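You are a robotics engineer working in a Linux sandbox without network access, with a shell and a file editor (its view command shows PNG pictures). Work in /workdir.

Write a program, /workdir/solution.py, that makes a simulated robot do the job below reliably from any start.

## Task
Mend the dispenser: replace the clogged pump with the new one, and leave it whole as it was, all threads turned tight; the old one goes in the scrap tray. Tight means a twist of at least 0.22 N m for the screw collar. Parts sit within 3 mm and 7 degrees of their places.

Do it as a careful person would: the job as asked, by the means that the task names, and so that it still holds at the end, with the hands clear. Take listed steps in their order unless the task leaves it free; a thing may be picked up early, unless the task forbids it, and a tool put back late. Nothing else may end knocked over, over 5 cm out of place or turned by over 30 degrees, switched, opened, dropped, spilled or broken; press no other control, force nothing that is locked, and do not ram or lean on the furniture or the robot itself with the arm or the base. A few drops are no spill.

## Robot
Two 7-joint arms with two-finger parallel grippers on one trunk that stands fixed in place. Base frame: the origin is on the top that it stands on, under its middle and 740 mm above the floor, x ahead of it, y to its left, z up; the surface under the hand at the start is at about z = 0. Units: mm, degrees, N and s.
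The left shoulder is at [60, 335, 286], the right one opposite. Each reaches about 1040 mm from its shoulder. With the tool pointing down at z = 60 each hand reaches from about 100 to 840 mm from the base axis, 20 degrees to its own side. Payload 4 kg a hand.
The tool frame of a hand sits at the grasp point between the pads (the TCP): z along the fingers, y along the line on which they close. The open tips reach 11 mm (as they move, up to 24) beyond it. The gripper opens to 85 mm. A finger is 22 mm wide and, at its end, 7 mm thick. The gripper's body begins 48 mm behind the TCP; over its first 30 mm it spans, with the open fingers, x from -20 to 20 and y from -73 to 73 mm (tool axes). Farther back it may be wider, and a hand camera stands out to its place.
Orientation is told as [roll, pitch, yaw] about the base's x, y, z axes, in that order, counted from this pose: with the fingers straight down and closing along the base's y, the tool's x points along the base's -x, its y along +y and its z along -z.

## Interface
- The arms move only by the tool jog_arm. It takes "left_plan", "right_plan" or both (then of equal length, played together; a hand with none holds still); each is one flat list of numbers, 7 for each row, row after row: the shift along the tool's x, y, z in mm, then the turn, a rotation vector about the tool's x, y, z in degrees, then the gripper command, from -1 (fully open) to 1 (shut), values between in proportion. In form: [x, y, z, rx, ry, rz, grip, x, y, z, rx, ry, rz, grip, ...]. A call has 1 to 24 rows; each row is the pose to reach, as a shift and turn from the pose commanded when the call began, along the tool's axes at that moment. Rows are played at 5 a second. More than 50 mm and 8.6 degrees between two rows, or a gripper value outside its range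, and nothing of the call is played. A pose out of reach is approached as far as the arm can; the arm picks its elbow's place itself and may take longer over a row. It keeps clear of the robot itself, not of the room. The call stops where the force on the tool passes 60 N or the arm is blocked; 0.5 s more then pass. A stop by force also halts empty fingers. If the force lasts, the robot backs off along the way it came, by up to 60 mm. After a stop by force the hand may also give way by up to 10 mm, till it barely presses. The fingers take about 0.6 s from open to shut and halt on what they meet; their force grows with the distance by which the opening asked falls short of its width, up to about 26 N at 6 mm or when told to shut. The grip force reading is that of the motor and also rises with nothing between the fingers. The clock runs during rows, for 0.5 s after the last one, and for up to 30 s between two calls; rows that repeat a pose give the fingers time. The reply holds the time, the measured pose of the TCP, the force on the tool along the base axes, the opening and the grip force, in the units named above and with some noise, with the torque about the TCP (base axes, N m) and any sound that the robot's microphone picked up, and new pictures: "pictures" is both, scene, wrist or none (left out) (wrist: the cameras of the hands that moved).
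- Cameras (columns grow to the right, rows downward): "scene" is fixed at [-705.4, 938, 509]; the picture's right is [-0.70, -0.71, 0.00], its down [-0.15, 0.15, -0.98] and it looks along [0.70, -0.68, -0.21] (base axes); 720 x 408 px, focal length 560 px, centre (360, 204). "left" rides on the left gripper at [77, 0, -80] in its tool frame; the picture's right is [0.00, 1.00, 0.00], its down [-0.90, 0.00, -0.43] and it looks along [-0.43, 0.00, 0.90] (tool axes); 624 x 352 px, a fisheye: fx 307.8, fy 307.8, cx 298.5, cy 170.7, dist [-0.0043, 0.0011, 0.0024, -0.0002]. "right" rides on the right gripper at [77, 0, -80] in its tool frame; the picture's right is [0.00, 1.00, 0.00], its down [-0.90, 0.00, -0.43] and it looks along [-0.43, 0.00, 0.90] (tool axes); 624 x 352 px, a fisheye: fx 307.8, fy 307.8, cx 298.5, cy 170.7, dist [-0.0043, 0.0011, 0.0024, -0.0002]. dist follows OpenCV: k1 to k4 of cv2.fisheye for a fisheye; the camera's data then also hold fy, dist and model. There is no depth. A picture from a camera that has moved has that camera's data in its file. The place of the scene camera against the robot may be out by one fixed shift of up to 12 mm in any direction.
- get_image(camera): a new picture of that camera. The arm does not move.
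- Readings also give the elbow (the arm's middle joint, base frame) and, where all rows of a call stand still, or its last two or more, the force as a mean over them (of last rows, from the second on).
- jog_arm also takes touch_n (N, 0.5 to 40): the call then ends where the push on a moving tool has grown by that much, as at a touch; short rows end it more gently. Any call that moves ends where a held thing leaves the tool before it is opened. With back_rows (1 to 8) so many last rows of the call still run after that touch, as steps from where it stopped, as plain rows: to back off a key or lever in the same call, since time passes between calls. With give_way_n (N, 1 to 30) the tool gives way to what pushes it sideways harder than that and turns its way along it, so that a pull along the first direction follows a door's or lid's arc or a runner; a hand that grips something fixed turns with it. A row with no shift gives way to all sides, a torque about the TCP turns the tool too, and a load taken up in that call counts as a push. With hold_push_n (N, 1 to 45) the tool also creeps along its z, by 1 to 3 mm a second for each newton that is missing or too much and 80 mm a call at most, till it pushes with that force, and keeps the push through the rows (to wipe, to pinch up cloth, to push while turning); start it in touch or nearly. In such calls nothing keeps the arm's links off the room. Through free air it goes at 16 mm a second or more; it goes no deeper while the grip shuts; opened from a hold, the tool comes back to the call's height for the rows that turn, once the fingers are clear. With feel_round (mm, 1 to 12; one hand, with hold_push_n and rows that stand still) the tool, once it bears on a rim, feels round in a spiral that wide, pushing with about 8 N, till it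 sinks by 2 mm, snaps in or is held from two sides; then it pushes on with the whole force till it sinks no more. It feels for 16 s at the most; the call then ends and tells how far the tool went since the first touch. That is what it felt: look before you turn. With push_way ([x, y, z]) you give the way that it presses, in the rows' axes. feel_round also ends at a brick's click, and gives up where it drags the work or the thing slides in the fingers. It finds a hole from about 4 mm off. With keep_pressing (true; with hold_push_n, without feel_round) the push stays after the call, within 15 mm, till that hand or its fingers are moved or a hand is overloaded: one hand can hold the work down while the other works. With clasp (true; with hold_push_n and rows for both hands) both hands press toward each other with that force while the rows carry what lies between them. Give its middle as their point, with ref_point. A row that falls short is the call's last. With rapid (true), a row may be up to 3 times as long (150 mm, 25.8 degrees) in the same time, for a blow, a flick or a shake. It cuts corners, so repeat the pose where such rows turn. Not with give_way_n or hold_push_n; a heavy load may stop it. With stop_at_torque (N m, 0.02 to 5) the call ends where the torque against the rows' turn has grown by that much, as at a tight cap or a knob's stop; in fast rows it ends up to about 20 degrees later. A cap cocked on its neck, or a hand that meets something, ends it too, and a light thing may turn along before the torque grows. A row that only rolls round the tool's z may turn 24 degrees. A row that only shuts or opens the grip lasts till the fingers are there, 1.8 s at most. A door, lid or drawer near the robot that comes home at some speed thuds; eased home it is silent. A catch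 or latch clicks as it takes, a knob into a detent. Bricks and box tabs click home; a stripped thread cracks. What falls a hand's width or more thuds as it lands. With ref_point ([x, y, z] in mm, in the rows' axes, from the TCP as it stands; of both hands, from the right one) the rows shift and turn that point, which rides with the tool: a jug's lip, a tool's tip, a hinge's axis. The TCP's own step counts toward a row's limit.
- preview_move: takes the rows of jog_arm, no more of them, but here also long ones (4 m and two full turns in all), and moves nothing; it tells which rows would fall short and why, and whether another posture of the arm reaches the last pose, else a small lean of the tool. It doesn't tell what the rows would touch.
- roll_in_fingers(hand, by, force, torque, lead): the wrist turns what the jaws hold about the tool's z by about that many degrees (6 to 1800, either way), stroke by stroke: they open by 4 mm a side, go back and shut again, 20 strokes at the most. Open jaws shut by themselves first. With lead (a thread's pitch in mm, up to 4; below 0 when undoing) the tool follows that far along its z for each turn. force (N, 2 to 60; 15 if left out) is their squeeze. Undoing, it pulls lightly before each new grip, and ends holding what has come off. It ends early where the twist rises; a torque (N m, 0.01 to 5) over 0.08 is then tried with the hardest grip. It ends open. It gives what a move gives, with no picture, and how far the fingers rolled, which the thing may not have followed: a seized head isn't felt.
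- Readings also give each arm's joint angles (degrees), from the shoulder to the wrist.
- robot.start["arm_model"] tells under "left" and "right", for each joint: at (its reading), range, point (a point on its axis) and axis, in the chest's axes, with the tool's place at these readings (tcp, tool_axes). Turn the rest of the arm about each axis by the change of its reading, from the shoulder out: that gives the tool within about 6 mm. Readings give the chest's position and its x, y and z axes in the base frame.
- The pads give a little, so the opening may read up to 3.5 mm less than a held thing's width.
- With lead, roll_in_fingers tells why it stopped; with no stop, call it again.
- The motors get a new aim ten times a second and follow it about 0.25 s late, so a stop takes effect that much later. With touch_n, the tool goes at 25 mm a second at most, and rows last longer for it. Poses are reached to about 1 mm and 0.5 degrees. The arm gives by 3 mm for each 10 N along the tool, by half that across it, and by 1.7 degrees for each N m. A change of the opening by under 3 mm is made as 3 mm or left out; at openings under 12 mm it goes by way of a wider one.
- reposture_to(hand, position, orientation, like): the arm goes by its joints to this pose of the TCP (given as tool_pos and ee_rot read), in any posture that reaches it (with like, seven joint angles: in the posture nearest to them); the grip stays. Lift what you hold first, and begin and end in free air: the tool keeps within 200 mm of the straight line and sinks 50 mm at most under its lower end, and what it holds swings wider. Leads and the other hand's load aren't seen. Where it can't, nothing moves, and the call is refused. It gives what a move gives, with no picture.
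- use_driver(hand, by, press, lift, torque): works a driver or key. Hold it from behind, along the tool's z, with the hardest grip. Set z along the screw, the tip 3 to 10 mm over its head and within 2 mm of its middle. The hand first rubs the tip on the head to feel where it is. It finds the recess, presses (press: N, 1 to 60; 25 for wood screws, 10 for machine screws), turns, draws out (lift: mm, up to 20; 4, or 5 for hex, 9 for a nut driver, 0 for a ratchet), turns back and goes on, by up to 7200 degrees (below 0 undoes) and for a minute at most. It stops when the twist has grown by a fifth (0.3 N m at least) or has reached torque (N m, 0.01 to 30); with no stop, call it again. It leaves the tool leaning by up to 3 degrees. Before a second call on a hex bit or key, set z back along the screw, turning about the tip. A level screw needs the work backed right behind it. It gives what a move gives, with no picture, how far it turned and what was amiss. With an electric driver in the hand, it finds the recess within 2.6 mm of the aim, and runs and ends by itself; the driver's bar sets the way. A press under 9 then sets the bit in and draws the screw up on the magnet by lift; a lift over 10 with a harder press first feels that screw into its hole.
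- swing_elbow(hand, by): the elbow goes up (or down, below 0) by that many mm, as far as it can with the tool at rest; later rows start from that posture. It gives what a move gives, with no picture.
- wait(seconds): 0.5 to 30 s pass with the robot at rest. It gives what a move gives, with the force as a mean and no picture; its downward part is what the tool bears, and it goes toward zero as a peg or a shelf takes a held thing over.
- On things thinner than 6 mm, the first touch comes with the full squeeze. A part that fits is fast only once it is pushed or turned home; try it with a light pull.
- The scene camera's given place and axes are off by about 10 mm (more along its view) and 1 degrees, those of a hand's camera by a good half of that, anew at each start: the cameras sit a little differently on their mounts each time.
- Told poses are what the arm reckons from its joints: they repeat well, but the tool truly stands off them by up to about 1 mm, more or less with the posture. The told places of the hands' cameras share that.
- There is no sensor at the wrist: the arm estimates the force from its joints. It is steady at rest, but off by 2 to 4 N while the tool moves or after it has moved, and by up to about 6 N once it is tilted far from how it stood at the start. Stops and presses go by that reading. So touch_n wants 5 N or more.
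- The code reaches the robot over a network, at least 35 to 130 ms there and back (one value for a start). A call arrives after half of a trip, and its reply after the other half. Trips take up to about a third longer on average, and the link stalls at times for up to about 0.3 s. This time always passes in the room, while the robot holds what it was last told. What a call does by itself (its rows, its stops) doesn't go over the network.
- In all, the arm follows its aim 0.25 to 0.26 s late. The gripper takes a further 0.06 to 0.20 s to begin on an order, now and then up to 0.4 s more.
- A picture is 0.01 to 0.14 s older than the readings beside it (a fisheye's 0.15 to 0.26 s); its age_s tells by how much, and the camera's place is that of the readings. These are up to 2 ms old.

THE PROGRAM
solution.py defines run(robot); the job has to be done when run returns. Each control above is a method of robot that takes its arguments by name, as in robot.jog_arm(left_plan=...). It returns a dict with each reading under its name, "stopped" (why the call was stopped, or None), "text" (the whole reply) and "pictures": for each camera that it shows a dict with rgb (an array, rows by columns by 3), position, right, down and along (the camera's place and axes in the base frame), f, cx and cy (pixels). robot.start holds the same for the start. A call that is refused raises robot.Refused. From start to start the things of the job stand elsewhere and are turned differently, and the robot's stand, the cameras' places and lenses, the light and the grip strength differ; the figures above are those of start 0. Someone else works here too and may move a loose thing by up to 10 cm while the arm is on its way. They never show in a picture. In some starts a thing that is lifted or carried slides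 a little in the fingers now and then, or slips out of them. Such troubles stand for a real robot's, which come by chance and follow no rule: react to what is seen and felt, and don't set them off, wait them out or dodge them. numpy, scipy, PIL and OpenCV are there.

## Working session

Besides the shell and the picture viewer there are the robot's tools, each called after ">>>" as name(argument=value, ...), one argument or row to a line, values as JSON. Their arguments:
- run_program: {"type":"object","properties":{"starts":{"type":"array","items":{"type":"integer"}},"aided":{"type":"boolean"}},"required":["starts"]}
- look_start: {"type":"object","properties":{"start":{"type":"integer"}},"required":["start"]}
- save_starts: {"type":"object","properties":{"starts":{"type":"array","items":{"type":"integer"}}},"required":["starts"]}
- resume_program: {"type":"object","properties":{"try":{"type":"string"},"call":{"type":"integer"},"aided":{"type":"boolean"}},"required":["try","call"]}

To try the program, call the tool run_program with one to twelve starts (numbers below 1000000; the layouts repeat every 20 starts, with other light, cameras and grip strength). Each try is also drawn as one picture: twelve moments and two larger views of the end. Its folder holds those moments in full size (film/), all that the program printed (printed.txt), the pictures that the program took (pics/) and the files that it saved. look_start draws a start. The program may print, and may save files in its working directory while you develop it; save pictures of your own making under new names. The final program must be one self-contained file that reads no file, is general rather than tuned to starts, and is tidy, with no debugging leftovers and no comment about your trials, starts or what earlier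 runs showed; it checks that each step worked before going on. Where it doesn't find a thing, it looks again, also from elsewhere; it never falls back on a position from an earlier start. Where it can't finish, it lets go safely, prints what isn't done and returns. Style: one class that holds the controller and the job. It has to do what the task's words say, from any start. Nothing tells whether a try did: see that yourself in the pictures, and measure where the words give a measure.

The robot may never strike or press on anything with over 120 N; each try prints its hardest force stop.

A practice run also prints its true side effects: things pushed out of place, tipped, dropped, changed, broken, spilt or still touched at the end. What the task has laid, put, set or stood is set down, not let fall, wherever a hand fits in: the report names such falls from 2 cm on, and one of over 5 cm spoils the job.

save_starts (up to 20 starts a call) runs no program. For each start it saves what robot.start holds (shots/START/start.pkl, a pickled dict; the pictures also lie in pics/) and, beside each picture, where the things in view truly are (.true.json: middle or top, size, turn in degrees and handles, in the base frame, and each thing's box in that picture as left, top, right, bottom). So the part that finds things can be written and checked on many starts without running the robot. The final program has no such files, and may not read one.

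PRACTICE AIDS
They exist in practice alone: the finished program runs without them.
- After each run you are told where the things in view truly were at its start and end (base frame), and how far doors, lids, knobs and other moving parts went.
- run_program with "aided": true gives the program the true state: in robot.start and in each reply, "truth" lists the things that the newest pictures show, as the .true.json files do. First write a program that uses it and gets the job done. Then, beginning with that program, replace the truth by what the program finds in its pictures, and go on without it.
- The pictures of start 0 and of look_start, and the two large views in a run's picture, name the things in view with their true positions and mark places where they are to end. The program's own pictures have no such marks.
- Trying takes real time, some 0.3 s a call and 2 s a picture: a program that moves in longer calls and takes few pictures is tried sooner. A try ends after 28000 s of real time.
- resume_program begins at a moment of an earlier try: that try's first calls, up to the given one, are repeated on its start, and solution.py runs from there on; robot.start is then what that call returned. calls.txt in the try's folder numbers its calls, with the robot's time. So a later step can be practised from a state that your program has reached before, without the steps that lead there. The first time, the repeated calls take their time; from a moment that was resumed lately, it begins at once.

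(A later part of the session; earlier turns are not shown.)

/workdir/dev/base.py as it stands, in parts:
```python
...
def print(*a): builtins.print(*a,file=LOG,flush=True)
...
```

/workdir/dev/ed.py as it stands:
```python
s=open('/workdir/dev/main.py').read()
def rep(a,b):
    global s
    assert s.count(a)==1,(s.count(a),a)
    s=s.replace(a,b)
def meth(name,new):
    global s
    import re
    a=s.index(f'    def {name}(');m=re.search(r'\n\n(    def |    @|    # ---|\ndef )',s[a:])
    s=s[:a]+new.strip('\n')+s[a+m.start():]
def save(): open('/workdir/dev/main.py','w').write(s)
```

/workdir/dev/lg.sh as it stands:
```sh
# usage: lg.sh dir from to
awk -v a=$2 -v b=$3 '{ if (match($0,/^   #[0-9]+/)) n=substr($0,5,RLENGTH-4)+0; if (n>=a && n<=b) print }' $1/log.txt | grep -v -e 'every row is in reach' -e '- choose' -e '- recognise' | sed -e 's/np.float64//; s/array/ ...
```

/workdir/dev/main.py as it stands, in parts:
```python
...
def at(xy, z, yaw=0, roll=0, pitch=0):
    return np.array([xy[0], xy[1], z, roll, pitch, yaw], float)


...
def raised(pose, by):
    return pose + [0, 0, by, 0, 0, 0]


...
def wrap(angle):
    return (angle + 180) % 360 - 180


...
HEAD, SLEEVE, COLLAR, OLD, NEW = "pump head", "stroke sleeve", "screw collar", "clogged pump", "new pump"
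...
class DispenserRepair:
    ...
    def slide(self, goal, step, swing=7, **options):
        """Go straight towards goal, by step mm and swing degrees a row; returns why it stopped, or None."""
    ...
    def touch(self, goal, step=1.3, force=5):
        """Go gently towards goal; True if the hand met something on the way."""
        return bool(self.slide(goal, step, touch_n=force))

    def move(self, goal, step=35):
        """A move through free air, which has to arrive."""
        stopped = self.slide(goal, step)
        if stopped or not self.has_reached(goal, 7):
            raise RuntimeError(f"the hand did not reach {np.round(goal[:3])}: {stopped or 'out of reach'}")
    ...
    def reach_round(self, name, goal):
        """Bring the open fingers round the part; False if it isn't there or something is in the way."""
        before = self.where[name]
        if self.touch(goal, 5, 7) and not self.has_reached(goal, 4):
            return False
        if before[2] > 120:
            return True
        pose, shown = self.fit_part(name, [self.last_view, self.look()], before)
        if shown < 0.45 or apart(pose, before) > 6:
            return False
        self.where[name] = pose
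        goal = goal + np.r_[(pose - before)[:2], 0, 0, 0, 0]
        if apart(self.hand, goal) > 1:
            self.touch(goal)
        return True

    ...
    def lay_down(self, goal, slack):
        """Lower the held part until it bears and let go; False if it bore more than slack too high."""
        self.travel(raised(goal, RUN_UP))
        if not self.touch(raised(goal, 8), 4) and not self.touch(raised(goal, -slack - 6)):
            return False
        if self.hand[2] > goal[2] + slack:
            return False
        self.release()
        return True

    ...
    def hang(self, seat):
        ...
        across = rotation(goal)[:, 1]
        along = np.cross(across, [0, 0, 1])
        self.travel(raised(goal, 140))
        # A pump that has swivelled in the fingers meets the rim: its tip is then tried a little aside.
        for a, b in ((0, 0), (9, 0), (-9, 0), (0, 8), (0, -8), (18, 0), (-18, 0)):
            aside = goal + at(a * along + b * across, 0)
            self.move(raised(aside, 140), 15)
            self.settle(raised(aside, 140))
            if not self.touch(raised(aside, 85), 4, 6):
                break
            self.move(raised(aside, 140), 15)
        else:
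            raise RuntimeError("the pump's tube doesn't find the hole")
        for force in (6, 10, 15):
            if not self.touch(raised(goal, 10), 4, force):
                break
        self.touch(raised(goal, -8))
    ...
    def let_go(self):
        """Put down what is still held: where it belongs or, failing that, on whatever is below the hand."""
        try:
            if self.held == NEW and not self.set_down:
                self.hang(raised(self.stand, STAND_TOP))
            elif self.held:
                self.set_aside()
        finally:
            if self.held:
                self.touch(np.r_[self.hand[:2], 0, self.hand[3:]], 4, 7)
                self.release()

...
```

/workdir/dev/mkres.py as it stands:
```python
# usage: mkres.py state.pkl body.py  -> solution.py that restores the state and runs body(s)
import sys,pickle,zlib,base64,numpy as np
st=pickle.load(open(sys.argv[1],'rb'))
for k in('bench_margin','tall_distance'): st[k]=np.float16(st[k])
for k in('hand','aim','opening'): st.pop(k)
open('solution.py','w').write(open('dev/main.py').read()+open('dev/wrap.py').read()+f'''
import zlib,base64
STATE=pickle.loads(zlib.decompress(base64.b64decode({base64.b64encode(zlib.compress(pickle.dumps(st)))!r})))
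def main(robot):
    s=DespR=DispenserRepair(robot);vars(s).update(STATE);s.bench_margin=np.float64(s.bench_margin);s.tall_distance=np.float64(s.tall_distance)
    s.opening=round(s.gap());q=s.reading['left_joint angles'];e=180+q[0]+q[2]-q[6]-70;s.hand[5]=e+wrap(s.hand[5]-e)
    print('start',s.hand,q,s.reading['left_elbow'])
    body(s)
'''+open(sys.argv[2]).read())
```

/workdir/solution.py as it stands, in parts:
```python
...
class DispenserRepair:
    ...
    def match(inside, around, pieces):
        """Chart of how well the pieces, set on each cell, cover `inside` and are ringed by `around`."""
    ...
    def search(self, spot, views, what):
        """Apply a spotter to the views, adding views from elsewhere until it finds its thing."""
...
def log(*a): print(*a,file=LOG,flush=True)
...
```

>>> run_program(
  starts=[94,95,96,97,98,99,100,101,102,103],
  aided=true,
)

```text
start 94: the program ran to its end; ended at 640 s after 382 calls; force stops 0; side effects: none; picture: runs/039_start94/film.png
truly, at the start (base frame, mm): new pump middle [194.0, 305.0, 116.0], turned -90.0 degrees; stroke sleeve middle [154.0, 105.0, 173.0], turned -90.0 degrees; pump head middle [127.0, 105.0, 218.0], turned -90.0 degrees; screw collar middle [154.0, 105.0, 146.0], turned -90.0 degrees; clogged pump middle [154.0, 105.0, 123.0], turned -90.0 degrees; scrap tray top [134.0, -195.0, 4.0], turned -90.0 degrees; leaflet middle [393.0, -165.0, 133.0], turned -90.0 degrees
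truly, at the end (base frame, mm): new pump middle [154.0, 104.0, 122.0], turned 121.0 degrees; stroke sleeve middle [154.0, 104.0, 173.0], turned -20.0 degrees; pump head middle [127.0, 104.0, 218.0], turned -90.0 degrees; screw collar middle [154.0, 105.0, 146.0], turned -145.0 degrees; clogged pump middle [139.0, -203.0, 18.0], turned 87.0 degrees; scrap tray top [134.0, -195.0, 4.0], turned -90.0 degrees; leaflet middle [393.0, -165.0, 133.0], turned -90.0 degrees; slow hardener can middle [154.0, 105.0, 79.0], turned -91.0 degrees
parked pump head [275 169]
parked stroke sleeve [339 176]
parked screw collar [403 269]
The collar is tightened to 0.55 N m.
The dispenser is mended.

start 95: the program ran to its end; ended at 668 s after 400 calls; force stops 0; side effects: none; picture: runs/039_start95/film.png
truly, at the start (base frame, mm): new pump middle [194.0, 305.0, 116.0], turned -90.0 degrees; stroke sleeve middle [154.0, 105.0, 173.0], turned -90.0 degrees; pump head middle [127.0, 105.0, 218.0], turned -90.0 degrees; screw collar middle [154.0, 105.0, 146.0], turned -90.0 degrees; clogged pump middle [154.0, 105.0, 123.0], turned -90.0 degrees; scrap tray top [134.0, -195.0, 4.0], turned -90.0 degrees; leaflet middle [393.0, -165.0, 133.0], turned -90.0 degrees
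truly, at the end (base frame, mm): new pump middle [154.0, 105.0, 122.0], turned 144.0 degrees; stroke sleeve middle [155.0, 105.0, 173.0], turned 43.0 degrees; pump head middle [127.0, 104.0, 218.0], turned -90.0 degrees; screw collar middle [155.0, 104.0, 146.0], turned -26.0 degrees; clogged pump middle [138.0, -202.0, 18.0], turned 87.0 degrees; scrap tray top [134.0, -195.0, 4.0], turned -90.0 degrees; leaflet middle [393.0, -165.0, 133.0], turned -90.0 degrees; slow hardener can middle [155.0, 104.0, 79.0], turned -90.0 degrees
parked pump head [316 141]
parked stroke sleeve [426 199]
parked screw collar [351 351]
The collar is tightened to 0.51 N m.
The dispenser is mended.

start 96: the program ran to its end; ended at 833 s after 523 calls; force stops 0; side effects: none; picture: runs/039_start96/film.png
truly, at the start (base frame, mm): new pump middle [194.0, 305.0, 116.0], turned -90.0 degrees; stroke sleeve middle [154.0, 105.0, 173.0], turned -90.0 degrees; pump head middle [127.0, 105.0, 218.0], turned -90.0 degrees; screw collar middle [154.0, 105.0, 146.0], turned -90.0 degrees; clogged pump middle [154.0, 105.0, 123.0], turned -90.0 degrees; scrap tray top [134.0, -195.0, 4.0], turned -90.0 degrees; leaflet middle [393.0, -165.0, 133.0], turned -90.0 degrees
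truly, at the end (base frame, mm): new pump middle [154.0, 105.0, 122.0], turned 171.0 degrees; stroke sleeve middle [154.0, 105.0, 173.0], turned -42.0 degrees; pump head middle [127.0, 105.0, 218.0], turned -90.0 degrees; screw collar middle [154.0, 105.0, 146.0], turned 33.0 degrees; clogged pump middle [139.0, -190.0, 18.0], turned 83.0 degrees; scrap tray top [134.0, -195.0, 4.0], turned -90.0 degrees; leaflet middle [393.0, -165.0, 133.0], turned -90.0 degrees; slow hardener can middle [154.0, 105.0, 79.0], turned -91.0 degrees
parked pump head [409 149]
parked stroke sleeve [285 174]
parked screw collar [453 244]
The collar is tightened to 0.52 N m.
The dispenser is mended.

start 97: the program ran to its end; ended at 817 s after 501 calls; force stops 0; side effects: none; picture: runs/039_start97/film.png
truly, at the start (base frame, mm): new pump middle [194.0, 305.0, 116.0], turned -90.0 degrees; stroke sleeve middle [154.0, 105.0, 173.0], turned -90.0 degrees; pump head middle [127.0, 105.0, 218.0], turned -90.0 degrees; screw collar middle [154.0, 105.0, 146.0], turned -90.0 degrees; clogged pump middle [154.0, 105.0, 123.0], turned -90.0 degrees; scrap tray top [134.0, -195.0, 4.0], turned -90.0 degrees; leaflet middle [393.0, -165.0, 133.0], turned -90.0 degrees
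truly, at the end (base frame, mm): new pump middle [154.0, 106.0, 122.0], turned 165.0 degrees; stroke sleeve middle [155.0, 105.0, 173.0], turned -43.0 degrees; pump head middle [128.0, 106.0, 218.0], turned -92.0 degrees; screw collar middle [154.0, 105.0, 146.0], turned 27.0 degrees; clogged pump middle [137.0, -193.0, 18.0], turned 86.0 degrees; scrap tray top [134.0, -195.0, 4.0], turned -90.0 degrees; leaflet middle [393.0, -165.0, 133.0], turned -90.0 degrees; slow hardener can middle [154.0, 105.0, 79.0], turned -91.0 degrees
parked pump head [385 221]
parked stroke sleeve [153 104]
Trying again: there is no free spot for the stroke sleeve.
parked screw collar [456 154]
Trying again: the clogged pump slipped out of the fingers.
The collar is tightened to 0.81 N m.
Trying again: the pump head doesn't sit as it did.
The dispenser is mended.

start 98: the program ran to its end; ended at 641 s after 374 calls; force stops 0; side effects: none; picture: runs/039_start98/film.png
truly, at the start (base frame, mm): new pump middle [194.0, 305.0, 116.0], turned -90.0 degrees; stroke sleeve middle [154.0, 105.0, 173.0], turned -90.0 degrees; pump head middle [127.0, 105.0, 218.0], turned -90.0 degrees; screw collar middle [154.0, 105.0, 146.0], turned -90.0 degrees; clogged pump middle [154.0, 105.0, 123.0], turned -90.0 degrees; scrap tray top [134.0, -195.0, 4.0], turned -90.0 degrees; leaflet middle [393.0, -165.0, 133.0], turned -90.0 degrees
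truly, at the end (base frame, mm): new pump middle [155.0, 105.0, 122.0], turned 154.0 degrees; stroke sleeve middle [155.0, 105.0, 173.0], turned 162.0 degrees; pump head middle [128.0, 104.0, 218.0], turned -89.0 degrees; screw collar middle [155.0, 105.0, 146.0], turned -38.0 degrees; clogged pump middle [138.0, -190.0, 18.0], turned 83.0 degrees; scrap tray top [134.0, -195.0, 4.0], turned -90.0 degrees; leaflet middle [393.0, -165.0, 133.0], turned -90.0 degrees; slow hardener can middle [155.0, 105.0, 79.0], turned -90.0 degrees
parked pump head [321 305]
parked stroke sleeve [389 223]
parked screw collar [433 333]
The collar is tightened to 0.55 N m.
The dispenser is mended.

start 99: the program ran to its end; ended at 699 s after 401 calls; force stops 0; side effects: none; picture: runs/039_start99/film.png
truly, at the start (base frame, mm): new pump middle [194.0, 305.0, 116.0], turned -90.0 degrees; stroke sleeve middle [154.0, 105.0, 173.0], turned -90.0 degrees; pump head middle [127.0, 105.0, 218.0], turned -90.0 degrees; screw collar middle [154.0, 105.0, 146.0], turned -90.0 degrees; clogged pump middle [154.0, 105.0, 123.0], turned -90.0 degrees; scrap tray top [134.0, -195.0, 4.0], turned -90.0 degrees; leaflet middle [393.0, -165.0, 133.0], turned -90.0 degrees
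truly, at the end (base frame, mm): new pump middle [154.0, 106.0, 122.0], turned -125.0 degrees; stroke sleeve middle [153.0, 106.0, 173.0], turned -61.0 degrees; pump head middle [127.0, 106.0, 218.0], turned -90.0 degrees; screw collar middle [153.0, 105.0, 146.0], turned -55.0 degrees; clogged pump middle [139.0, -196.0, 18.0], turned 86.0 degrees; scrap tray top [134.0, -195.0, 4.0], turned -90.0 degrees; leaflet middle [393.0, -165.0, 133.0], turned -90.0 degrees; slow hardener can middle [153.0, 105.0, 79.0], turned -90.0 degrees
parked pump head [397 240]
parked stroke sleeve [440 324]
parked screw collar [361 323]
The collar is tightened to 0.54 N m.
The dispenser is mended.

start 100: the program ran to its end; ended at 682 s after 410 calls; force stops 0; side effects: none; picture: runs/039_start100/film.png
truly, at the start (base frame, mm): new pump middle [194.0, 305.0, 116.0], turned -90.0 degrees; stroke sleeve middle [154.0, 105.0, 173.0], turned -90.0 degrees; pump head middle [127.0, 105.0, 218.0], turned -90.0 degrees; screw collar middle [154.0, 105.0, 146.0], turned -90.0 degrees; clogged pump middle [154.0, 105.0, 123.0], turned -90.0 degrees; scrap tray top [134.0, -195.0, 4.0], turned -90.0 degrees; leaflet middle [382.0, -186.0, 133.0], turned -90.0 degrees
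truly, at the end (base frame, mm): new pump middle [154.0, 104.0, 122.0], turned 161.0 degrees; stroke sleeve middle [154.0, 104.0, 173.0], turned -90.0 degrees; pump head middle [127.0, 104.0, 218.0], turned -90.0 degrees; screw collar middle [154.0, 105.0, 146.0], turned -92.0 degrees; clogged pump middle [137.0, -190.0, 18.0], turned 83.0 degrees; scrap tray top [134.0, -195.0, 4.0], turned -90.0 degrees; leaflet middle [382.0, -186.0, 133.0], turned -90.0 degrees; slow hardener can middle [154.0, 105.0, 79.0], turned -91.0 degrees
parked pump head [291 113]
parked stroke sleeve [344 320]
parked screw collar [461 208]
The collar is tightened to 0.57 N m.
The dispenser is mended.

start 101: the program ran to its end; ended at 702 s after 446 calls; force stops 0; side effects: none; picture: runs/039_start101/film.png
truly, at the start (base frame, mm): new pump middle [194.0, 305.0, 116.0], turned -90.0 degrees; stroke sleeve middle [154.0, 105.0, 173.0], turned -90.0 degrees; pump head middle [127.0, 105.0, 218.0], turned -90.0 degrees; screw collar middle [154.0, 105.0, 146.0], turned -90.0 degrees; clogged pump middle [154.0, 105.0, 123.0], turned -90.0 degrees; scrap tray top [134.0, -195.0, 4.0], turned -90.0 degrees; leaflet middle [387.0, -141.0, 133.0], turned -89.0 degrees
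truly, at the end (base frame, mm): new pump middle [155.0, 105.0, 122.0], turned -97.0 degrees; stroke sleeve middle [156.0, 106.0, 173.0], turned -89.0 degrees; pump head middle [129.0, 105.0, 218.0], turned -90.0 degrees; screw collar middle [155.0, 105.0, 146.0], turned 137.0 degrees; clogged pump middle [137.0, -202.0, 18.0], turned 86.0 degrees; scrap tray top [134.0, -195.0, 4.0], turned -90.0 degrees; leaflet middle [387.0, -141.0, 133.0], turned -89.0 degrees; slow hardener can middle [155.0, 105.0, 79.0], turned -90.0 degrees
parked pump head [277 213]
parked stroke sleeve [349 329]
parked screw collar [456 239]
The collar is tightened to 0.59 N m.
The dispenser is mended.

start 102: the program ran to its end; ended at 672 s after 434 calls; force stops 0; side effects: none; picture: runs/039_start102/film.png
truly, at the start (base frame, mm): new pump middle [194.0, 305.0, 116.0], turned -90.0 degrees; stroke sleeve middle [154.0, 105.0, 173.0], turned -90.0 degrees; pump head middle [127.0, 105.0, 218.0], turned -90.0 degrees; screw collar middle [154.0, 105.0, 146.0], turned -90.0 degrees; clogged pump middle [154.0, 105.0, 123.0], turned -90.0 degrees; scrap tray top [134.0, -195.0, 4.0], turned -90.0 degrees; leaflet middle [388.0, -188.0, 133.0], turned -89.0 degrees
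truly, at the end (base frame, mm): new pump middle [155.0, 105.0, 122.0], turned -161.0 degrees; stroke sleeve middle [155.0, 105.0, 173.0], turned -98.0 degrees; pump head middle [128.0, 106.0, 218.0], turned -90.0 degrees; screw collar middle [154.0, 105.0, 146.0], turned -146.0 degrees; clogged pump middle [135.0, -187.0, 18.0], turned 83.0 degrees; scrap tray top [134.0, -195.0, 4.0], turned -90.0 degrees; leaflet middle [388.0, -188.0, 133.0], turned -89.0 degrees; slow hardener can middle [154.0, 105.0, 79.0], turned -90.0 degrees
parked pump head [379 110]
parked stroke sleeve [307 272]
parked screw collar [381 210]
The collar is tightened to 0.62 N m.
Trying again: the pump head doesn't sit as it did.
The dispenser is mended.

start 103: the program ran to its end; ended at 630 s after 406 calls; force stops 0; side effects: none; picture: runs/039_start103/film.png
truly, at the start (base frame, mm): new pump middle [194.0, 305.0, 116.0], turned -90.0 degrees; stroke sleeve middle [154.0, 105.0, 173.0], turned -90.0 degrees; pump head middle [127.0, 105.0, 218.0], turned -90.0 degrees; screw collar middle [154.0, 105.0, 146.0], turned -90.0 degrees; clogged pump middle [154.0, 105.0, 123.0], turned -90.0 degrees; scrap tray top [134.0, -195.0, 4.0], turned -90.0 degrees; leaflet middle [385.0, -182.0, 133.0], turned -89.0 degrees
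truly, at the end (base frame, mm): new pump middle [154.0, 105.0, 122.0], turned -100.0 degrees; stroke sleeve middle [155.0, 105.0, 173.0], turned -60.0 degrees; pump head middle [128.0, 105.0, 218.0], turned -90.0 degrees; screw collar middle [154.0, 105.0, 146.0], turned 87.0 degrees; clogged pump middle [139.0, -189.0, 18.0], turned 83.0 degrees; scrap tray top [134.0, -195.0, 4.0], turned -90.0 degrees; leaflet middle [385.0, -182.0, 133.0], turned -89.0 degrees; slow hardener can middle [154.0, 105.0, 79.0], turned -90.0 degrees
parked pump head [291 212]
parked stroke sleeve [375 147]
parked screw collar [394 235]
The collar is tightened to 0.58 N m.
The dispenser is mended.
```

```bash
cd /workdir && cp dev/main.py solution.py; grep "^==\|^!!" runs/039_start97/log.txt | cut -c1-80 | tr '\n' ';'; echo; n=$(grep "^== take_off \['stroke" runs/039_start97/log.txt | head -1 | awk '{print $6}'); sh dev/lg.sh runs/039_start97 $((n+8)) $((n+62)) 170 | grep -v fit_part | sed 's/ q \[[^]]*\]//' | head -60; echo; grep "^==\|^!!" runs/039_start96/log.txt | cut -c1-80 | tr '\n' ';'; grep "nip_up\|- find\|close_on" runs/039_start96/log.txt | sed 's/cpu.*//; s/  */ /g; s/\[array.*\] ->/->/; s/hold.*//' | tail -28 | cut -c1-100
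```

```text
== survey [] call 0 t 0.0;== take_off ['pump head'] call 24 t 39.8;== take_off ['stroke sleeve'] call 49 t 75.9;!! take_off there is no free spot for the stroke sleeve;== take_off ['stroke sleeve'] call 87 t 124.7;== take_off ['screw collar'] call 101 t 145.5;== scrap_old_pump [] call 137 t 270.8;!! scrap_old_pump the clogged pump slipped out of the fingers;== scrap_old_pump [] call 162 t 312.6;== insert_new_pump [] call 204 t 380.2;== screw_on_collar [] call 236 t 425.6;== refit ['stroke sleeve'] call 384 t 666.0;== refit ['pump head'] call 428 t 724.7;!! refit the pump head doesn't sit as it did;== refit ['pump head'] call 473 t 782.9;== let_go [] call 499 t 812.6;
 #57 85.6 [153.1,104.1,257.4] [0.2,-0.1,149.9] F [-0.3,0.1,1.3] Tz 0.11 gap 60.1 0.1 
 #59 pic v011
 - find ['stroke sleeve'] -> [153.4 105. 163. -0. 0. 2.6]
 #61 88.3 [153.2,104.3,257.4] [0.2,-0.1,150.1] F [-0.3,0.0,1.3] Tz 0.11 gap 43.1 0.1 
 #62 89.9 [153.6,105.4,230.4] [-0.2,-0.1,179.9] F [-2.4,0.9,1.0] Tz -0.14 gap 43.1 0.0 
 #63 92.3 {'touch_n': 7} [153.0,105.1,190.0] [0.0,-0.1,180.0] F [-0.4,0.0,2.1] Tz -0.06 gap 43.1 0.1 
 - reach_round ['stroke sleeve',([153.4,105. ,190. ,0. ,0. ,180. ])] -> True
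 #64 93.7 [153.2,105.1,190.1] [0.0,-0.1,-180.0] F [-0.4,0.0,2.0] Tz -0.05 gap 20.9 31.6 
 - close_on ['stroke sleeve',21,4.5] -> True hold [ -0.3 0.1 -27.1 -0. -0.1 -177.4]
 #65 94.9 [153.2,104.9,198.8] [0.0,0.0,-180.0] F [-0.2,0.2,0.5] Tz -0.15 gap 20.9 31.9 
 #68 96.9 [153.1,105.1,262.4] [0.1,0.0,-180.0] F [-0.2,1.7,-1.0] Tz -0.12 gap 21.1 31.6 
 #69 99.0 [259.4,148.7,261.7] [0.1,-0.1,-135.8] F [-2.6,-0.5,-1.5] Tz -0.04 gap 21.1 31.5 
 #70 101.2 [258.4,148.2,63.0] [0.1,-0.2,-135.9] F [0.4,0.5,0.4] Tz 0.11 gap 21.1 31.6 
 #71 102.6 [297.7,164.2,67.2] [0.0,0.2,-120.0] F [-2.1,0.2,-0.3] Tz 0.04 gap 21.1 32.1 
 #72 105.2 {'touch_n': 5} [297.0,164.5,37.8] [0.1,0.3,-120.1] F [-1.1,0.7,4.1] Tz 0.07 gap 21.1 31.7 row 9 TOUCH
 - lay_down [([297.3,164.3,27.1,0. ,0. ,240. ]),9] -> False
 #73 106.0 [297.4,165.2,48.3] [-0.2,-0.1,-120.1] F [-0.9,0.0,-0.5] Tz -0.21 gap 21.1 32.3 
 #75 107.3 [297.4,165.2,63.4] [-0.2,-0.2,-120.2] F [-0.7,-0.3,-0.4] Tz 0.02 gap 21.1 31.7 
 #76 108.1 [297.1,164.5,73.0] [-0.2,-0.2,-120.1] F [-0.3,1.1,0.0] Tz -0.03 gap 21.1 32.0 
 #77 109.9 [405.0,225.2,72.7] [0.1,-0.2,-90.1] F [-0.6,-0.2,-0.7] Tz 0.01 gap 21.1 31.7 
 #78 110.7 [406.0,224.7,68.0] [0.2,-0.2,-90.1] F [-1.0,0.1,4.1] Tz 0.05 gap 21.1 31.5 
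 #79 111.8 {'touch_n': 5} [406.4,225.0,68.1] [0.3,-0.3,-90.1] F [-0.5,-0.3,2.9] Tz 0.07 gap 21.1 31.9 row 2 TOUCH
 - lay_down [([405. ,224.7,27.1,0. ,0. ,270. ]),9] -> False
 #81 113.5 [358.5,284.6,68.3] [-0.2,-0.1,-89.7] F [1.6,-1.1,3.5] Tz -0.03 gap 21.1 31.4 
 #82 114.5 {'touch_n': 5} [358.6,285.1,68.0] [-0.3,0.0,-89.8] F [-0.4,0.8,1.5] Tz 0.08 gap 21.1 32.1 row 2 TOUCH
 - lay_down [([360. ,284.7,27.1,0. ,0. ,270. ]),30] -> False
!! take_off there is no free spot for the stroke sleeve
 #83 115.4 [358.4,285.0,81.6] [-0.3,0.0,-89.8] F [0.2,-0.1,-0.8] Tz -0.04 gap 21.1 32.0 
 #84 116.4 [309.1,284.8,80.5] [0.0,0.1,-89.8] F [1.0,0.3,0.4] Tz -0.04 gap 21.1 31.8 
 #85 117.7 [309.3,284.4,153.1] [0.0,0.1,-89.8] F [0.4,-0.1,-1.0] Tz 0.0 gap 21.1 31.8 
 #86 120.5 [280.4,284.0,440.4] [0.0,0.1,-89.8] F [-0.8,0.4,-0.9] Tz -0.12 gap 21.1 32.2 
 #87 124.7 repos {'position': [280,230,440],'orientation': [0,0,180],'like': [0,0,-20,95,0,85,-20]} [280.2,229.9,440.3] [0.0,0.1,-179.9] F [-1.7,-0.2,-0.6] Tz -0.21 gap 2
== take_off ['stroke sleeve'] call 87 t 124.7
 #89 128.7 [374.0,149.7,72.0] [0.0,0.1,-179.8] F [-0.8,1.2,1.7] Tz 0.03 gap 20.5 31.5 
 #90 129.5 [374.5,150.3,66.7] [-0.1,0.0,179.6] F [-1.7,1.0,0.3] Tz -0.21 gap 20.5 31.7 
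 #91 131.9 {'touch_n': 5} [374.1,150.8,37.9] [0.0,0.0,179.7] F [-0.8,0.3,1.0] Tz 0.01 gap 20.5 31.8 row 8 TOUCH
 - lay_down [([374.7,150. ,27.1,0. ,0. ,180. ]),9] -> False
 #93 133.2 [374.4,149.7,63.4] [0.0,0.1,179.6] F [-0.1,-0.2,-0.6] Tz -0.13 gap 20.5 31.6 
 #94 136.4 [404.5,224.8,66.6] [-0.1,-0.2,-89.8] F [-1.5,-0.7,0.1] Tz -0.14 gap 20.5 31.6 
 #95 138.8 {'touch_n': 5} [405.3,224.3,37.6] [-0.1,-0.2,-89.9] F [-0.9,0.9,1.9] Tz 0.25 gap 20.5 31.8 row 8 TOUCH
 - lay_down [([405. ,224.7,27.1,0. ,0. ,270. ]),9] -> False
 #97 140.1 [405.1,224.0,64.1] [-0.1,0.0,-89.9] F [-2.0,0.8,-0.3] Tz -0.05 gap 20.5 31.6 
 #98 141.3 [359.4,284.3,67.1] [0.0,0.0,-89.9] F [0.3,-0.5,-0.1] Tz -0.04 gap 20.5 31.8 
 #99 142.9 {'touch_n': 5} [360.4,284.5,55.2] [-0.1,0.1,-89.9] F [0.2,0.6,1.8] Tz -0.1 gap 20.5 31.7 row 5 TOUCH
 #100 144.1 [359.4,285.1,54.9] [-0.1,0.1,-89.9] F [-0.2,0.1,0.2] Tz 0.07 gap 38.5 0.1 
 #101 145.5 [358.8,285.3,105.0] [0.0,0.1,-89.9] F [-0.7,-0.2,-1.0] Tz -0.12 gap 38.5 0.0 
 - lay_down [([360. ,284.7,27.1,0. ,0. ,270. ]),30] -> True
== take_off ['screw collar'] call 101 t 145.5
 #102 146.7 [358.8,285.2,104.8] [-0.1,0.1,-89.9] F [-0.6,-0.2,-1.0] Tz -0.12 gap 60.5 0.0 
 #104 148.2 [357.4,285.5,196.5] [0.1,0.0,-89.9] F [-0.5,0.1,-0.2] Tz -0.02 gap 60.5 0.0 
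 #105 150.4 [153.1,104.4,257.1] [0.0,0.3,-130.1] F [0.8,0.2,-0.2] Tz -0.06 gap 60.5 0.1 
 #107 pic v012
 #109 154.9 [153.8,104.6,256.9] [0.0,-0.2,150.1] F [-0.9,1.9,0.7] Tz -0.18 gap 60.5 0.1 
 #111 pic v013
 - find ['screw collar'] -> [ 153.6 105.1 136.9 -0. -0. -180. ]

== survey [] call 0 t 0.0;== take_off ['pump head'] call 24 t 40.2;== take_off ['stroke sleeve'] call 49 t 72.9;== take_off ['screw collar'] call 78 t 112.5;== scrap_old_pump [] call 115 t 235.3;== insert_new_pump [] call 158 t 303.0;== screw_on_collar [] call 192 t 349.2;== refit ['stroke sleeve'] call 389 t 649.0;== refit ['pump head'] call 474 t 755.0;== let_go [] call 521 t 829.0; - find ['clogged pump'] -> [ 152.8 105.3 148.4 -0. 0. -179.4] 
 - close_on ['clogged pump', 12, 4.5] -> True 
 - find ['clogged pump'] -> [ 163.8 -189.7 19.3 -77.8 60.7 -77.8] 
 - find ['new pump'] -> [193.7 304.9 141.4 -0. -0. 1.3] 
 - close_on ['new pump', 12, 4.5] -> True 
 - find ['new pump'] -> [153.2 104.4 148.8 -0. 0. -6.3] 
 - find ['screw collar'] -> [451.7 245. -0.3 -0. -0. -0.5] 
 - close_on ['screw collar', 47, 23.5] -> True 
 - find ['screw collar'] -> [404.2 194.4 -0.3 -0. -0. -60.9] 
 - find ['screw collar'] -> [404.2 194.6 -0.7 -0. -0. -64.1] 
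 - find ['screw collar'] -> [404.2 194.4 -0.1 -0. -0. -61.9] 
 - find ['screw collar'] -> [404.3 194.5 -0.3 -0. -0. -64.1] 
 - close_on ['screw collar', 46.5, 4.5] -> True 
 - find ['screw collar'] -> [ 152.7 105.5 144.8 -0. -0. -142.4] 
 - nip_up -> -0.03 
 - nip_up -> 0.69 
 - nip_up -> 0.52 
 - find ['screw collar'] -> [ 153.1 104.6 137.2 -0. -0. -139.3] 
 - find ['new pump'] -> [152.5 104.5 148.5 -0. 0. -10.4] 
 - find ['stroke sleeve'] -> [214.9 239.3 -3.8 -0. 0. -4.7] 
 - close_on ['stroke sleeve', 21, 10.5] -> True 
 - find ['stroke sleeve'] -> [343.5 241.3 -2.1 -0. 0. -6.3] 
 - close_on ['stroke sleeve', 21, 4.5] -> True 
 - find ['stroke sleeve'] -> [153.2 104. 163.3 -0. 0. 4.3] 
 - find ['new pump'] -> [152.7 104.6 148.7 -0. 0. -8.8] 
 - find ['pump head'] -> [410.9 147. -0.1 0.1 0.2 161.6] 
 - close_on ['pump head', 32, 4.5] -> True 
 - find ['pump head'] -> [152.4 104.5 203.3 0.2 1.3 179.4] 
```

```bash
cd /workdir; python3 - <<'E'
import re,glob,collections
C=collections.Counter();B=collections.defaultdict(list)
for d in sorted(glob.glob('runs/02[2579]*/log.txt')+glob.glob('runs/039*/log.txt')):
    L=open(d).read().split('\n');lt=None
    for i,l in enumerate(L):
        m=re.search(r"'touch_n': (\d+)\} (\[[^\]]*\])",l)
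        if m: lt=(int(m[1]),eval(m[2]),'force on the' in l)
        m=re.match(r" - lay_down \[array\(\[(.*?)\]\), (\d+)\] -> (\w+)",l)
        if m:
            z=float(m[1].split(',')[2]);C['lay']+=1
            if lt[1][2]-z>3: B['lay high'].append((d[13:16].strip('t/'),round(lt[1][2]-z),m[3][0]))
        m=re.match(r" - reach_round \['(.*?)', array\(\[(.*?)\]\)\] -> (\w+)",l)
        if m:
            C['reach']+=1
            if m[3]=='False': B['reach fail'].append((d[5:17],m[1],lt[2],round(lt[1][2]-float(m[2].split(',')[2]))))
print(C)
for k in B: print(k,B[k])
E
sh dev/lg.sh runs/039_start96 232 285 200 | grep "touch_n\|reach_round\|pic\|fit_part" | sed 's/ q \[[^]]*\]//' | cut -c1-150 | tail -26
```

```text
Counter({'reach': 290, 'lay': 147})
lay high [('10', 26, 'F'), ('10', 6, 'T'), ('97', 11, 'F'), ('97', 41, 'F'), ('97', 41, 'F'), ('97', 11, 'F'), ('97', 10, 'F'), ('97', 28, 'T')]
reach fail [('039_start96/', 'screw collar', True, 18), ('039_start96/', 'screw collar', True, 18), ('039_start96/', 'screw collar', True, 14)]
 #232 pic v026
 - fit_part ['screw collar',([405.3,195.2,0.1,0.3,0.1,-53.6])] -> (([403.8,194.4,-2.3,-0. ,0. ,-61.2]),(0.9222858177041108))
 #236 pic v027
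 - fit_part ['screw collar',([403.8,194.4,-2.3,-0. ,0. ,-61.2])] -> (([404.2,194.4,-0.3,-0. ,-0. ,-60.9]),(0.9600568689681865))
 #241 416.1 {'touch_n': 7} [403.0,194.0,47.0] [-0.1,-0.2,0.0] F [0.0,2.5,2.7] Tz 0.18 gap 69.1 0.3 row 7 TOUCH
 - reach_round ['screw collar',([404.2,194.4,29.2,0. ,0. ,0. ])] -> False
 #247 pic v028
 - fit_part ['screw collar',([404.2,194.4,-0.3,-0. ,-0. ,-60.9])] -> (([403.7,194.3,-2.4,-0. ,0. ,-64.1]),(0.9701209754314063))
 #251 pic v029
 - fit_part ['screw collar',([403.7,194.3,-2.4,-0. ,0. ,-64.1])] -> (([404.2,194.6,-0.7,-0. ,-0. ,-64.1]),(0.9637118973050799))
 #255 436.2 {'touch_n': 7} [403.2,194.7,47.1] [0.0,-0.1,0.0] F [-0.6,0.4,3.4] Tz 0.08 gap 69.1 0.4 row 6 TOUCH
 - reach_round ['screw collar',([404.2,194.6,28.8,0. ,0. ,360. ])] -> False
 #261 pic v030
 - fit_part ['screw collar',([404.2,194.6,-0.7,-0. ,-0. ,-64.1])] -> (([403.9,194.5,-2.3,-0. ,-0. ,-65. ]),(0.9793835698433642))
 #265 pic v031
 - fit_part ['screw collar',([403.9,194.5,-2.3,-0. ,-0. ,-65. ])] -> (([404.2,194.4,-0.1,-0. ,-0. ,-61.9]),(0.9554524442127773))
 #269 455.7 {'touch_n': 7} [403.8,193.9,43.2] [-0.2,0.0,-30.2] F [-0.7,2.0,1.5] Tz 0.02 gap 69.1 1.1 row 8 TOUCH
 - reach_round ['screw collar',([404.2,194.4,29.4,0. ,0. ,330. ])] -> False
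 #274 pic v032
 - fit_part ['screw collar',([404.2,194.4,-0.1,-0. ,-0. ,-61.9])] -> (([403.9,194.4,-2.3,-0. ,0. ,-64.1]),(0.9433962264150944))
 #278 pic v033
 - fit_part ['screw collar',([403.9,194.4,-2.3,-0. ,0. ,-64.1])] -> (([404.3,194.5,-0.3,-0. ,-0. ,-64.1]),(0.9259259259259259))
 #282 472.2 {'touch_n': 7} [404.1,195.0,29.3] [-0.1,-0.1,-99.8] F [0.3,1.0,0.7] Tz 0.13 gap 68.8 0.2 
 #284 pic v034
 - fit_part ['screw collar',([404.3,194.5,-0.3,-0. ,-0. ,-64.1])] -> (([404.5,194.5,0.2,0. ,0. ,-63. ]),(0.9378757589268234))
 - reach_round ['screw collar',([404.3,194.5,29.2,0. ,0. ,260. ])] -> True
```

```bash
cd /workdir && python3 - <<'E'
exec(open('dev/ed.py').read())
rep('''        return bool(self.slide(goal, step, touch_n=force))
''','''        return bool(self.slide(goal, step, touch_n=force))

    def bears(self, goal, step=1.3, force=5):
        """A touch that a firmer one confirms, since the force reading wavers while the arm moves."""
        return self.touch(goal, step, force) and self.touch(goal, force=force + 4)
''')
rep("if self.touch(goal, 5, 7) and not","if self.bears(goal, 5, 6) and not")
rep("if not self.touch(raised(goal, 8), 4) and not self.touch(raised(goal, -slack - 6)):","if not self.bears(raised(goal, 8), 4) and not self.bears(raised(goal, -slack - 9)):")
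rep("if not self.touch(raised(aside, 85), 4, 6):","if not self.bears(raised(aside, 85), 4):")
rep("self.touch(np.r_[self.hand[:2], 0, self.hand[3:]], 4, 7)","self.touch(np.r_[self.hand[:2], 0, self.hand[3:]], 4, 9)")
save()
E
cat > /tmp/b.py <<'E'
def body(s):
    s.hand[5]=180+wrap(s.hand[5]-180)
    s.held=SLEEVE;s.opening=0;s.hold=np.array([-.3,0,-27.1,0,0,0.]);s.set_down=None;s.where[HEAD]=at((385,221),0,180)
    for f in (5,7,9):
      for st in (4,1.3):
        n=0
        for p,y in (((297,164),240),((360,285),270),((374,150),180)):
            s.move(at(s.hand,72,s.hand[5]));s.move(at(p,72,y))
            for k in range(2): s.move(at(p,67,y));n+=s.touch(at(p,35,y),st,f)
        print(f,st,'false',n,'of 6')
    print(s.lay_down(at((374,150),27.1,180),9),s.where[SLEEVE])
E
python3 dev/mkres.py runs/039_start97/state49.pkl /tmp/b.py
```

```text
(no output)
```

>>> resume_program(
  try="039_start97",
  call=71,
  aided=true,
)

```text
start 97: the program ran to its end; ended at 300 s after 101 calls; force stops 0; side effects: none; picture: runs/040_start97/film.png
truly, at the start (base frame, mm): new pump middle [194.0, 305.0, 116.0], turned -90.0 degrees; stroke sleeve middle [154.0, 105.0, 173.0], turned -90.0 degrees; pump head middle [127.0, 105.0, 218.0], turned -90.0 degrees; screw collar middle [154.0, 105.0, 146.0], turned -90.0 degrees; clogged pump middle [154.0, 105.0, 123.0], turned -90.0 degrees; scrap tray top [134.0, -195.0, 4.0], turned -90.0 degrees; leaflet middle [393.0, -165.0, 133.0], turned -90.0 degrees
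truly, at the end (base frame, mm): new pump middle [194.0, 305.0, 116.0], turned -90.0 degrees; stroke sleeve middle [296.0, 165.0, 10.0], turned -45.0 degrees; pump head middle [359.0, 222.0, 16.0], turned -90.0 degrees; screw collar middle [154.0, 105.0, 146.0], turned -90.0 degrees; clogged pump middle [154.0, 105.0, 123.0], turned -90.0 degrees; scrap tray top [134.0, -195.0, 4.0], turned -90.0 degrees; slow hardener can middle [154.0, 105.0, 79.0], turned -90.0 degrees; leaflet middle [393.0, -165.0, 133.0], turned -90.0 degrees; scrap tray middle [134.0, -195.0, 16.0], turned -90.0 degrees
start [297.6 164.2  67.    0.    0.2 240. ] [10.4, 28.7, -32.2, 133.1, 35.6, 26.5, -131.9] [256.8, 301.0, 657.0]
5 4 false 6 of 6
5 1.3 false 5 of 6
7 4 false 4 of 6
7 1.3 false 0 of 6
9 4 false 0 of 6
Traceback (most recent call last):
  File "solution.py", line 1259, in run
    try: main(Spy(robot))
         ~~~~^^^^^^^^^^^^
  File "solution.py", line 1270, in main
    body(s)
    ~~~~^^^
  File "solution.py", line 1279, in body
    for k in range(2): s.move(at(p,67,y));n+=s.touch(at(p,35,y),st,f)
                                             ~~~~~~~^^^^^^^^^^^^^^^^^
  File "solution.py", line 217, in touch
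    return bool(self.slide(goal, step, touch_n=force))
                ~~~~~~~~~~^^^^^^^^^^^^^^^^^^^^^^^^^^^
  File "solution.py", line 210, in slide
    stopped = self.jog(poses[first:first + 24], **options)
  File "solution.py", line 194, in jog
    self.lose()
    ~~~~~~~~~^^
  File "solution.py", line 806, in lose
    raise RuntimeError(f"the {name} slipped out of the fingers")
RuntimeError: the stroke sleeve slipped out of the fingers
```

```bash
cd /workdir && grep touch_n runs/040_start97/log.txt | sed 's/ q \[[^]]*\]//; s/, /,/g; s/(left hand): the force on the tool changed/CH/; s/jog_a //' | cut -c1-190 | sed -n '1,2p;7,20p;30,33p'; tail -2 runs/040_start97/log.txt | cut -c1-260; grep "touch_n" runs/039_start97/log.txt | grep "force on the" | sed 's/ q \[[^]]*\]//; s/, /,/g; s/(left hand).*//; s/jog_a //' | cut -c1-130 | grep -v "gap 2[01]"
```

```text
   #4 107.5 {'touch_n': 5} [296.9,164.2,37.7] [0.4,-0.1,-120.1] F [-1.2,0.3,2.1] Tz 0.1 gap 21.1 31.9 row 8 CH by as much as was asked; the c 
   #6 110.7 {'touch_n': 5} [296.5,164.7,38.0] [-0.5,0.1,-119.8] F [-1.0,0.1,1.7] Tz 0.01 gap 20.9 32.4 row 8 CH by as much as was asked; the c 
   #22 140.6 {'touch_n': 5} [296.9,163.7,37.7] [0.2,0.2,-119.7] F [-1.1,0.8,1.4] Tz -0.06 gap 20.9 32.3 row 24 CH by as much as was asked; the  
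   #24 147.0 {'touch_n': 5} [297.1,164.6,37.5] [-0.1,-0.2,-120.2] F [-1.0,0.0,0.6] Tz -0.01 gap 20.9 32.1 row 24 CH by as much as was asked; the  
   #28 156.0 {'touch_n': 5} [359.6,284.2,37.4] [0.2,-0.1,-90.1] F [-0.7,-0.4,2.3] Tz 0.03 gap 20.9 31.7 row 24 CH by as much as was asked; the  
   #30 162.6 {'touch_n': 5} [360.7,285.2,37.5] [-0.2,0.0,-90.0] F [-1.7,-0.5,0.5] Tz 0.12 gap 20.9 31.8 row 24 CH by as much as was asked; the  
   #34 172.9 {'touch_n': 5} [374.1,149.9,37.4] [-0.2,0.0,-180.0] F [0.4,0.5,3.0] Tz 0.04 gap 20.9 31.6  
   #35 173.7 {'touch_n': 5} [374.2,149.9,37.4] [-0.2,0.0,-180.0] F [0.1,0.9,5.5] Tz 0.04 gap 20.9 31.6  
   #37 180.1 {'touch_n': 5} [373.8,149.1,37.6] [0.1,-0.1,180.0] F [-1.0,1.5,2.3] Tz -0.05 gap 20.9 31.8 row 24 CH by as much as was asked; the  
   #41 186.6 {'touch_n': 7} [296.9,163.9,37.6] [0.0,0.1,-120.1] F [-1.4,0.3,1.0] Tz -0.01 gap 20.9 31.4 row 8 CH by as much as was asked; the c 
   #43 190.0 {'touch_n': 7} [296.7,163.4,37.3] [0.0,0.1,-120.1] F [-0.5,1.2,0.7] Tz -0.16 gap 20.9 32.2 row 9 CH by as much as was asked; the c 
   #47 196.0 {'touch_n': 7} [360.0,285.2,37.4] [-0.1,0.0,-90.0] F [-0.5,0.0,-1.0] Tz 0.04 gap 20.9 31.5 row 9 CH by as much as was asked; the c 
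   #49 199.3 {'touch_n': 7} [359.5,285.0,37.2] [0.2,0.2,-90.0] F [-0.8,-0.5,0.8] Tz -0.05 gap 20.9 32.1 row 8 CH by as much as was asked; the c 
   #53 206.5 {'touch_n': 7} [374.8,150.2,35.4] [0.1,-0.1,-179.8] F [-0.2,0.9,0.7] Tz 0.02 gap 20.5 31.7  
   #55 209.7 {'touch_n': 7} [374.2,150.0,35.1] [0.1,0.2,-179.8] F [0.4,0.2,2.7] Tz 0.21 gap 20.5 31.6  
   #59 219.7 {'touch_n': 7} [297.2,164.3,36.7] [-0.1,-0.1,-120.2] F [-0.7,0.6,1.6] Tz 0.1 gap 20.5 31.6  
   #78 262.1 {'touch_n': 7} [374.2,150.3,36.3] [-0.2,0.0,179.8] F [-1.5,0.9,1.3] Tz -0.05 gap 20.5 32.4  
   #79 263.0 {'touch_n': 7} [374.5,149.4,35.1] [-0.1,0.0,179.8] F [-2.0,0.0,1.4] Tz -0.06 gap 20.5 31.8  
   #83 269.5 {'touch_n': 9} [297.0,164.1,35.0] [-0.2,0.1,-119.9] F [-1.1,0.8,3.4] Tz 0.27 gap 20.5 31.5  
   #85 272.9 {'touch_n': 9} [297.0,163.8,35.1] [0.1,-0.2,-119.9] F [-1.1,0.3,1.3] Tz -0.17 gap 20.5 31.4  
   #100 296.3 jog_a  [297.0, 163.8, 66.4] [-0.1, -0.2, -120.1] F [0.3, 0.6, 0.7] Tz 0.17 gap 20.5 31.8 q [16, 27, -23, 133, 26, 24, -121]  
   #101 300.3 jog_a {'touch_n': 9} [297.0, 164.3, 44.1] [-0.1, -0.2, -120.1] F [-1.4, -1.5, 2.0] Tz 0.23 gap 0.0 23.0 q [19, 30, -20, 134, 31, 19, -126] row 18 (left hand): the held thing left the tool; the commanded pose is now the 
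   #46 71.5 {'touch_n': 5} [385.6,222.2,34.0] [0.4,0.0,-179.8] F [-1.5,0.9,1.1] Tz 0.03 gap 31.7 31.9 row 8 
   #114 163.6 {'touch_n': 5} [153.9,104.6,173.0] [0.0,-0.2,179.8] F [-1.8,0.8,1.5] Tz 0.11 gap 57.6 0.0 row 21 
   #116 236.2 {'touch_n': 5} [154.5,105.1,180.7] [0.3,0.2,-90.0] F [-0.6,1.9,0.3] Tz 0.07 gap 46.4 31.3 row 7 
   #134 266.7 {'touch_n': 5} [457.6,154.2,29.3] [0.1,-0.1,-0.3] F [-2.1,0.9,1.2] Tz 0.11 gap 46.9 31.7 row 9 
   #186 355.4 {'touch_n': 5} [208.7,-194.2,38.6] [0.1,0.2,-0.1] F [-1.7,1.6,1.2] Tz 0.16 gap 11.7 31.3 row 11 
   #225 413.4 {'touch_n': 5} [153.4,105.3,221.4] [0.0,0.1,180.0] F [-0.7,0.7,1.0] Tz -0.01 gap 11.7 31.7 row 3 
   #266 467.1 {'touch_n': 5} [397.6,163.4,25.2] [-0.1,-30.1,10.1] F [0.5,0.7,0.0] Tz 0.0 gap 46.9 30.9 row 9 
   #293 514.8 {'touch_n': 5} [154.8,105.3,174.2] [-0.1,0.0,-179.9] F [-1.8,0.9,0.7] Tz 0.03 gap 46.4 31.6 row 9 
   #307 534.6 {'touch_n': 5} [153.7,105.8,172.9] [0.0,-0.2,-179.8] F [-1.0,1.2,0.4] Tz 0.01 gap 58.3 0.1 row 23 
   #460 765.4 {'touch_n': 7} [152.9,105.6,236.3] [0.3,0.1,179.6] F [-2.7,1.6,1.4] Tz 0.21 gap 31.7 32.0 row 11 
   #488 800.7 {'touch_n': 7} [153.2,105.6,236.8] [0.1,-0.1,180.0] F [-2.0,1.7,0.2] Tz -0.03 gap 31.7 32.0 row 4 
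```

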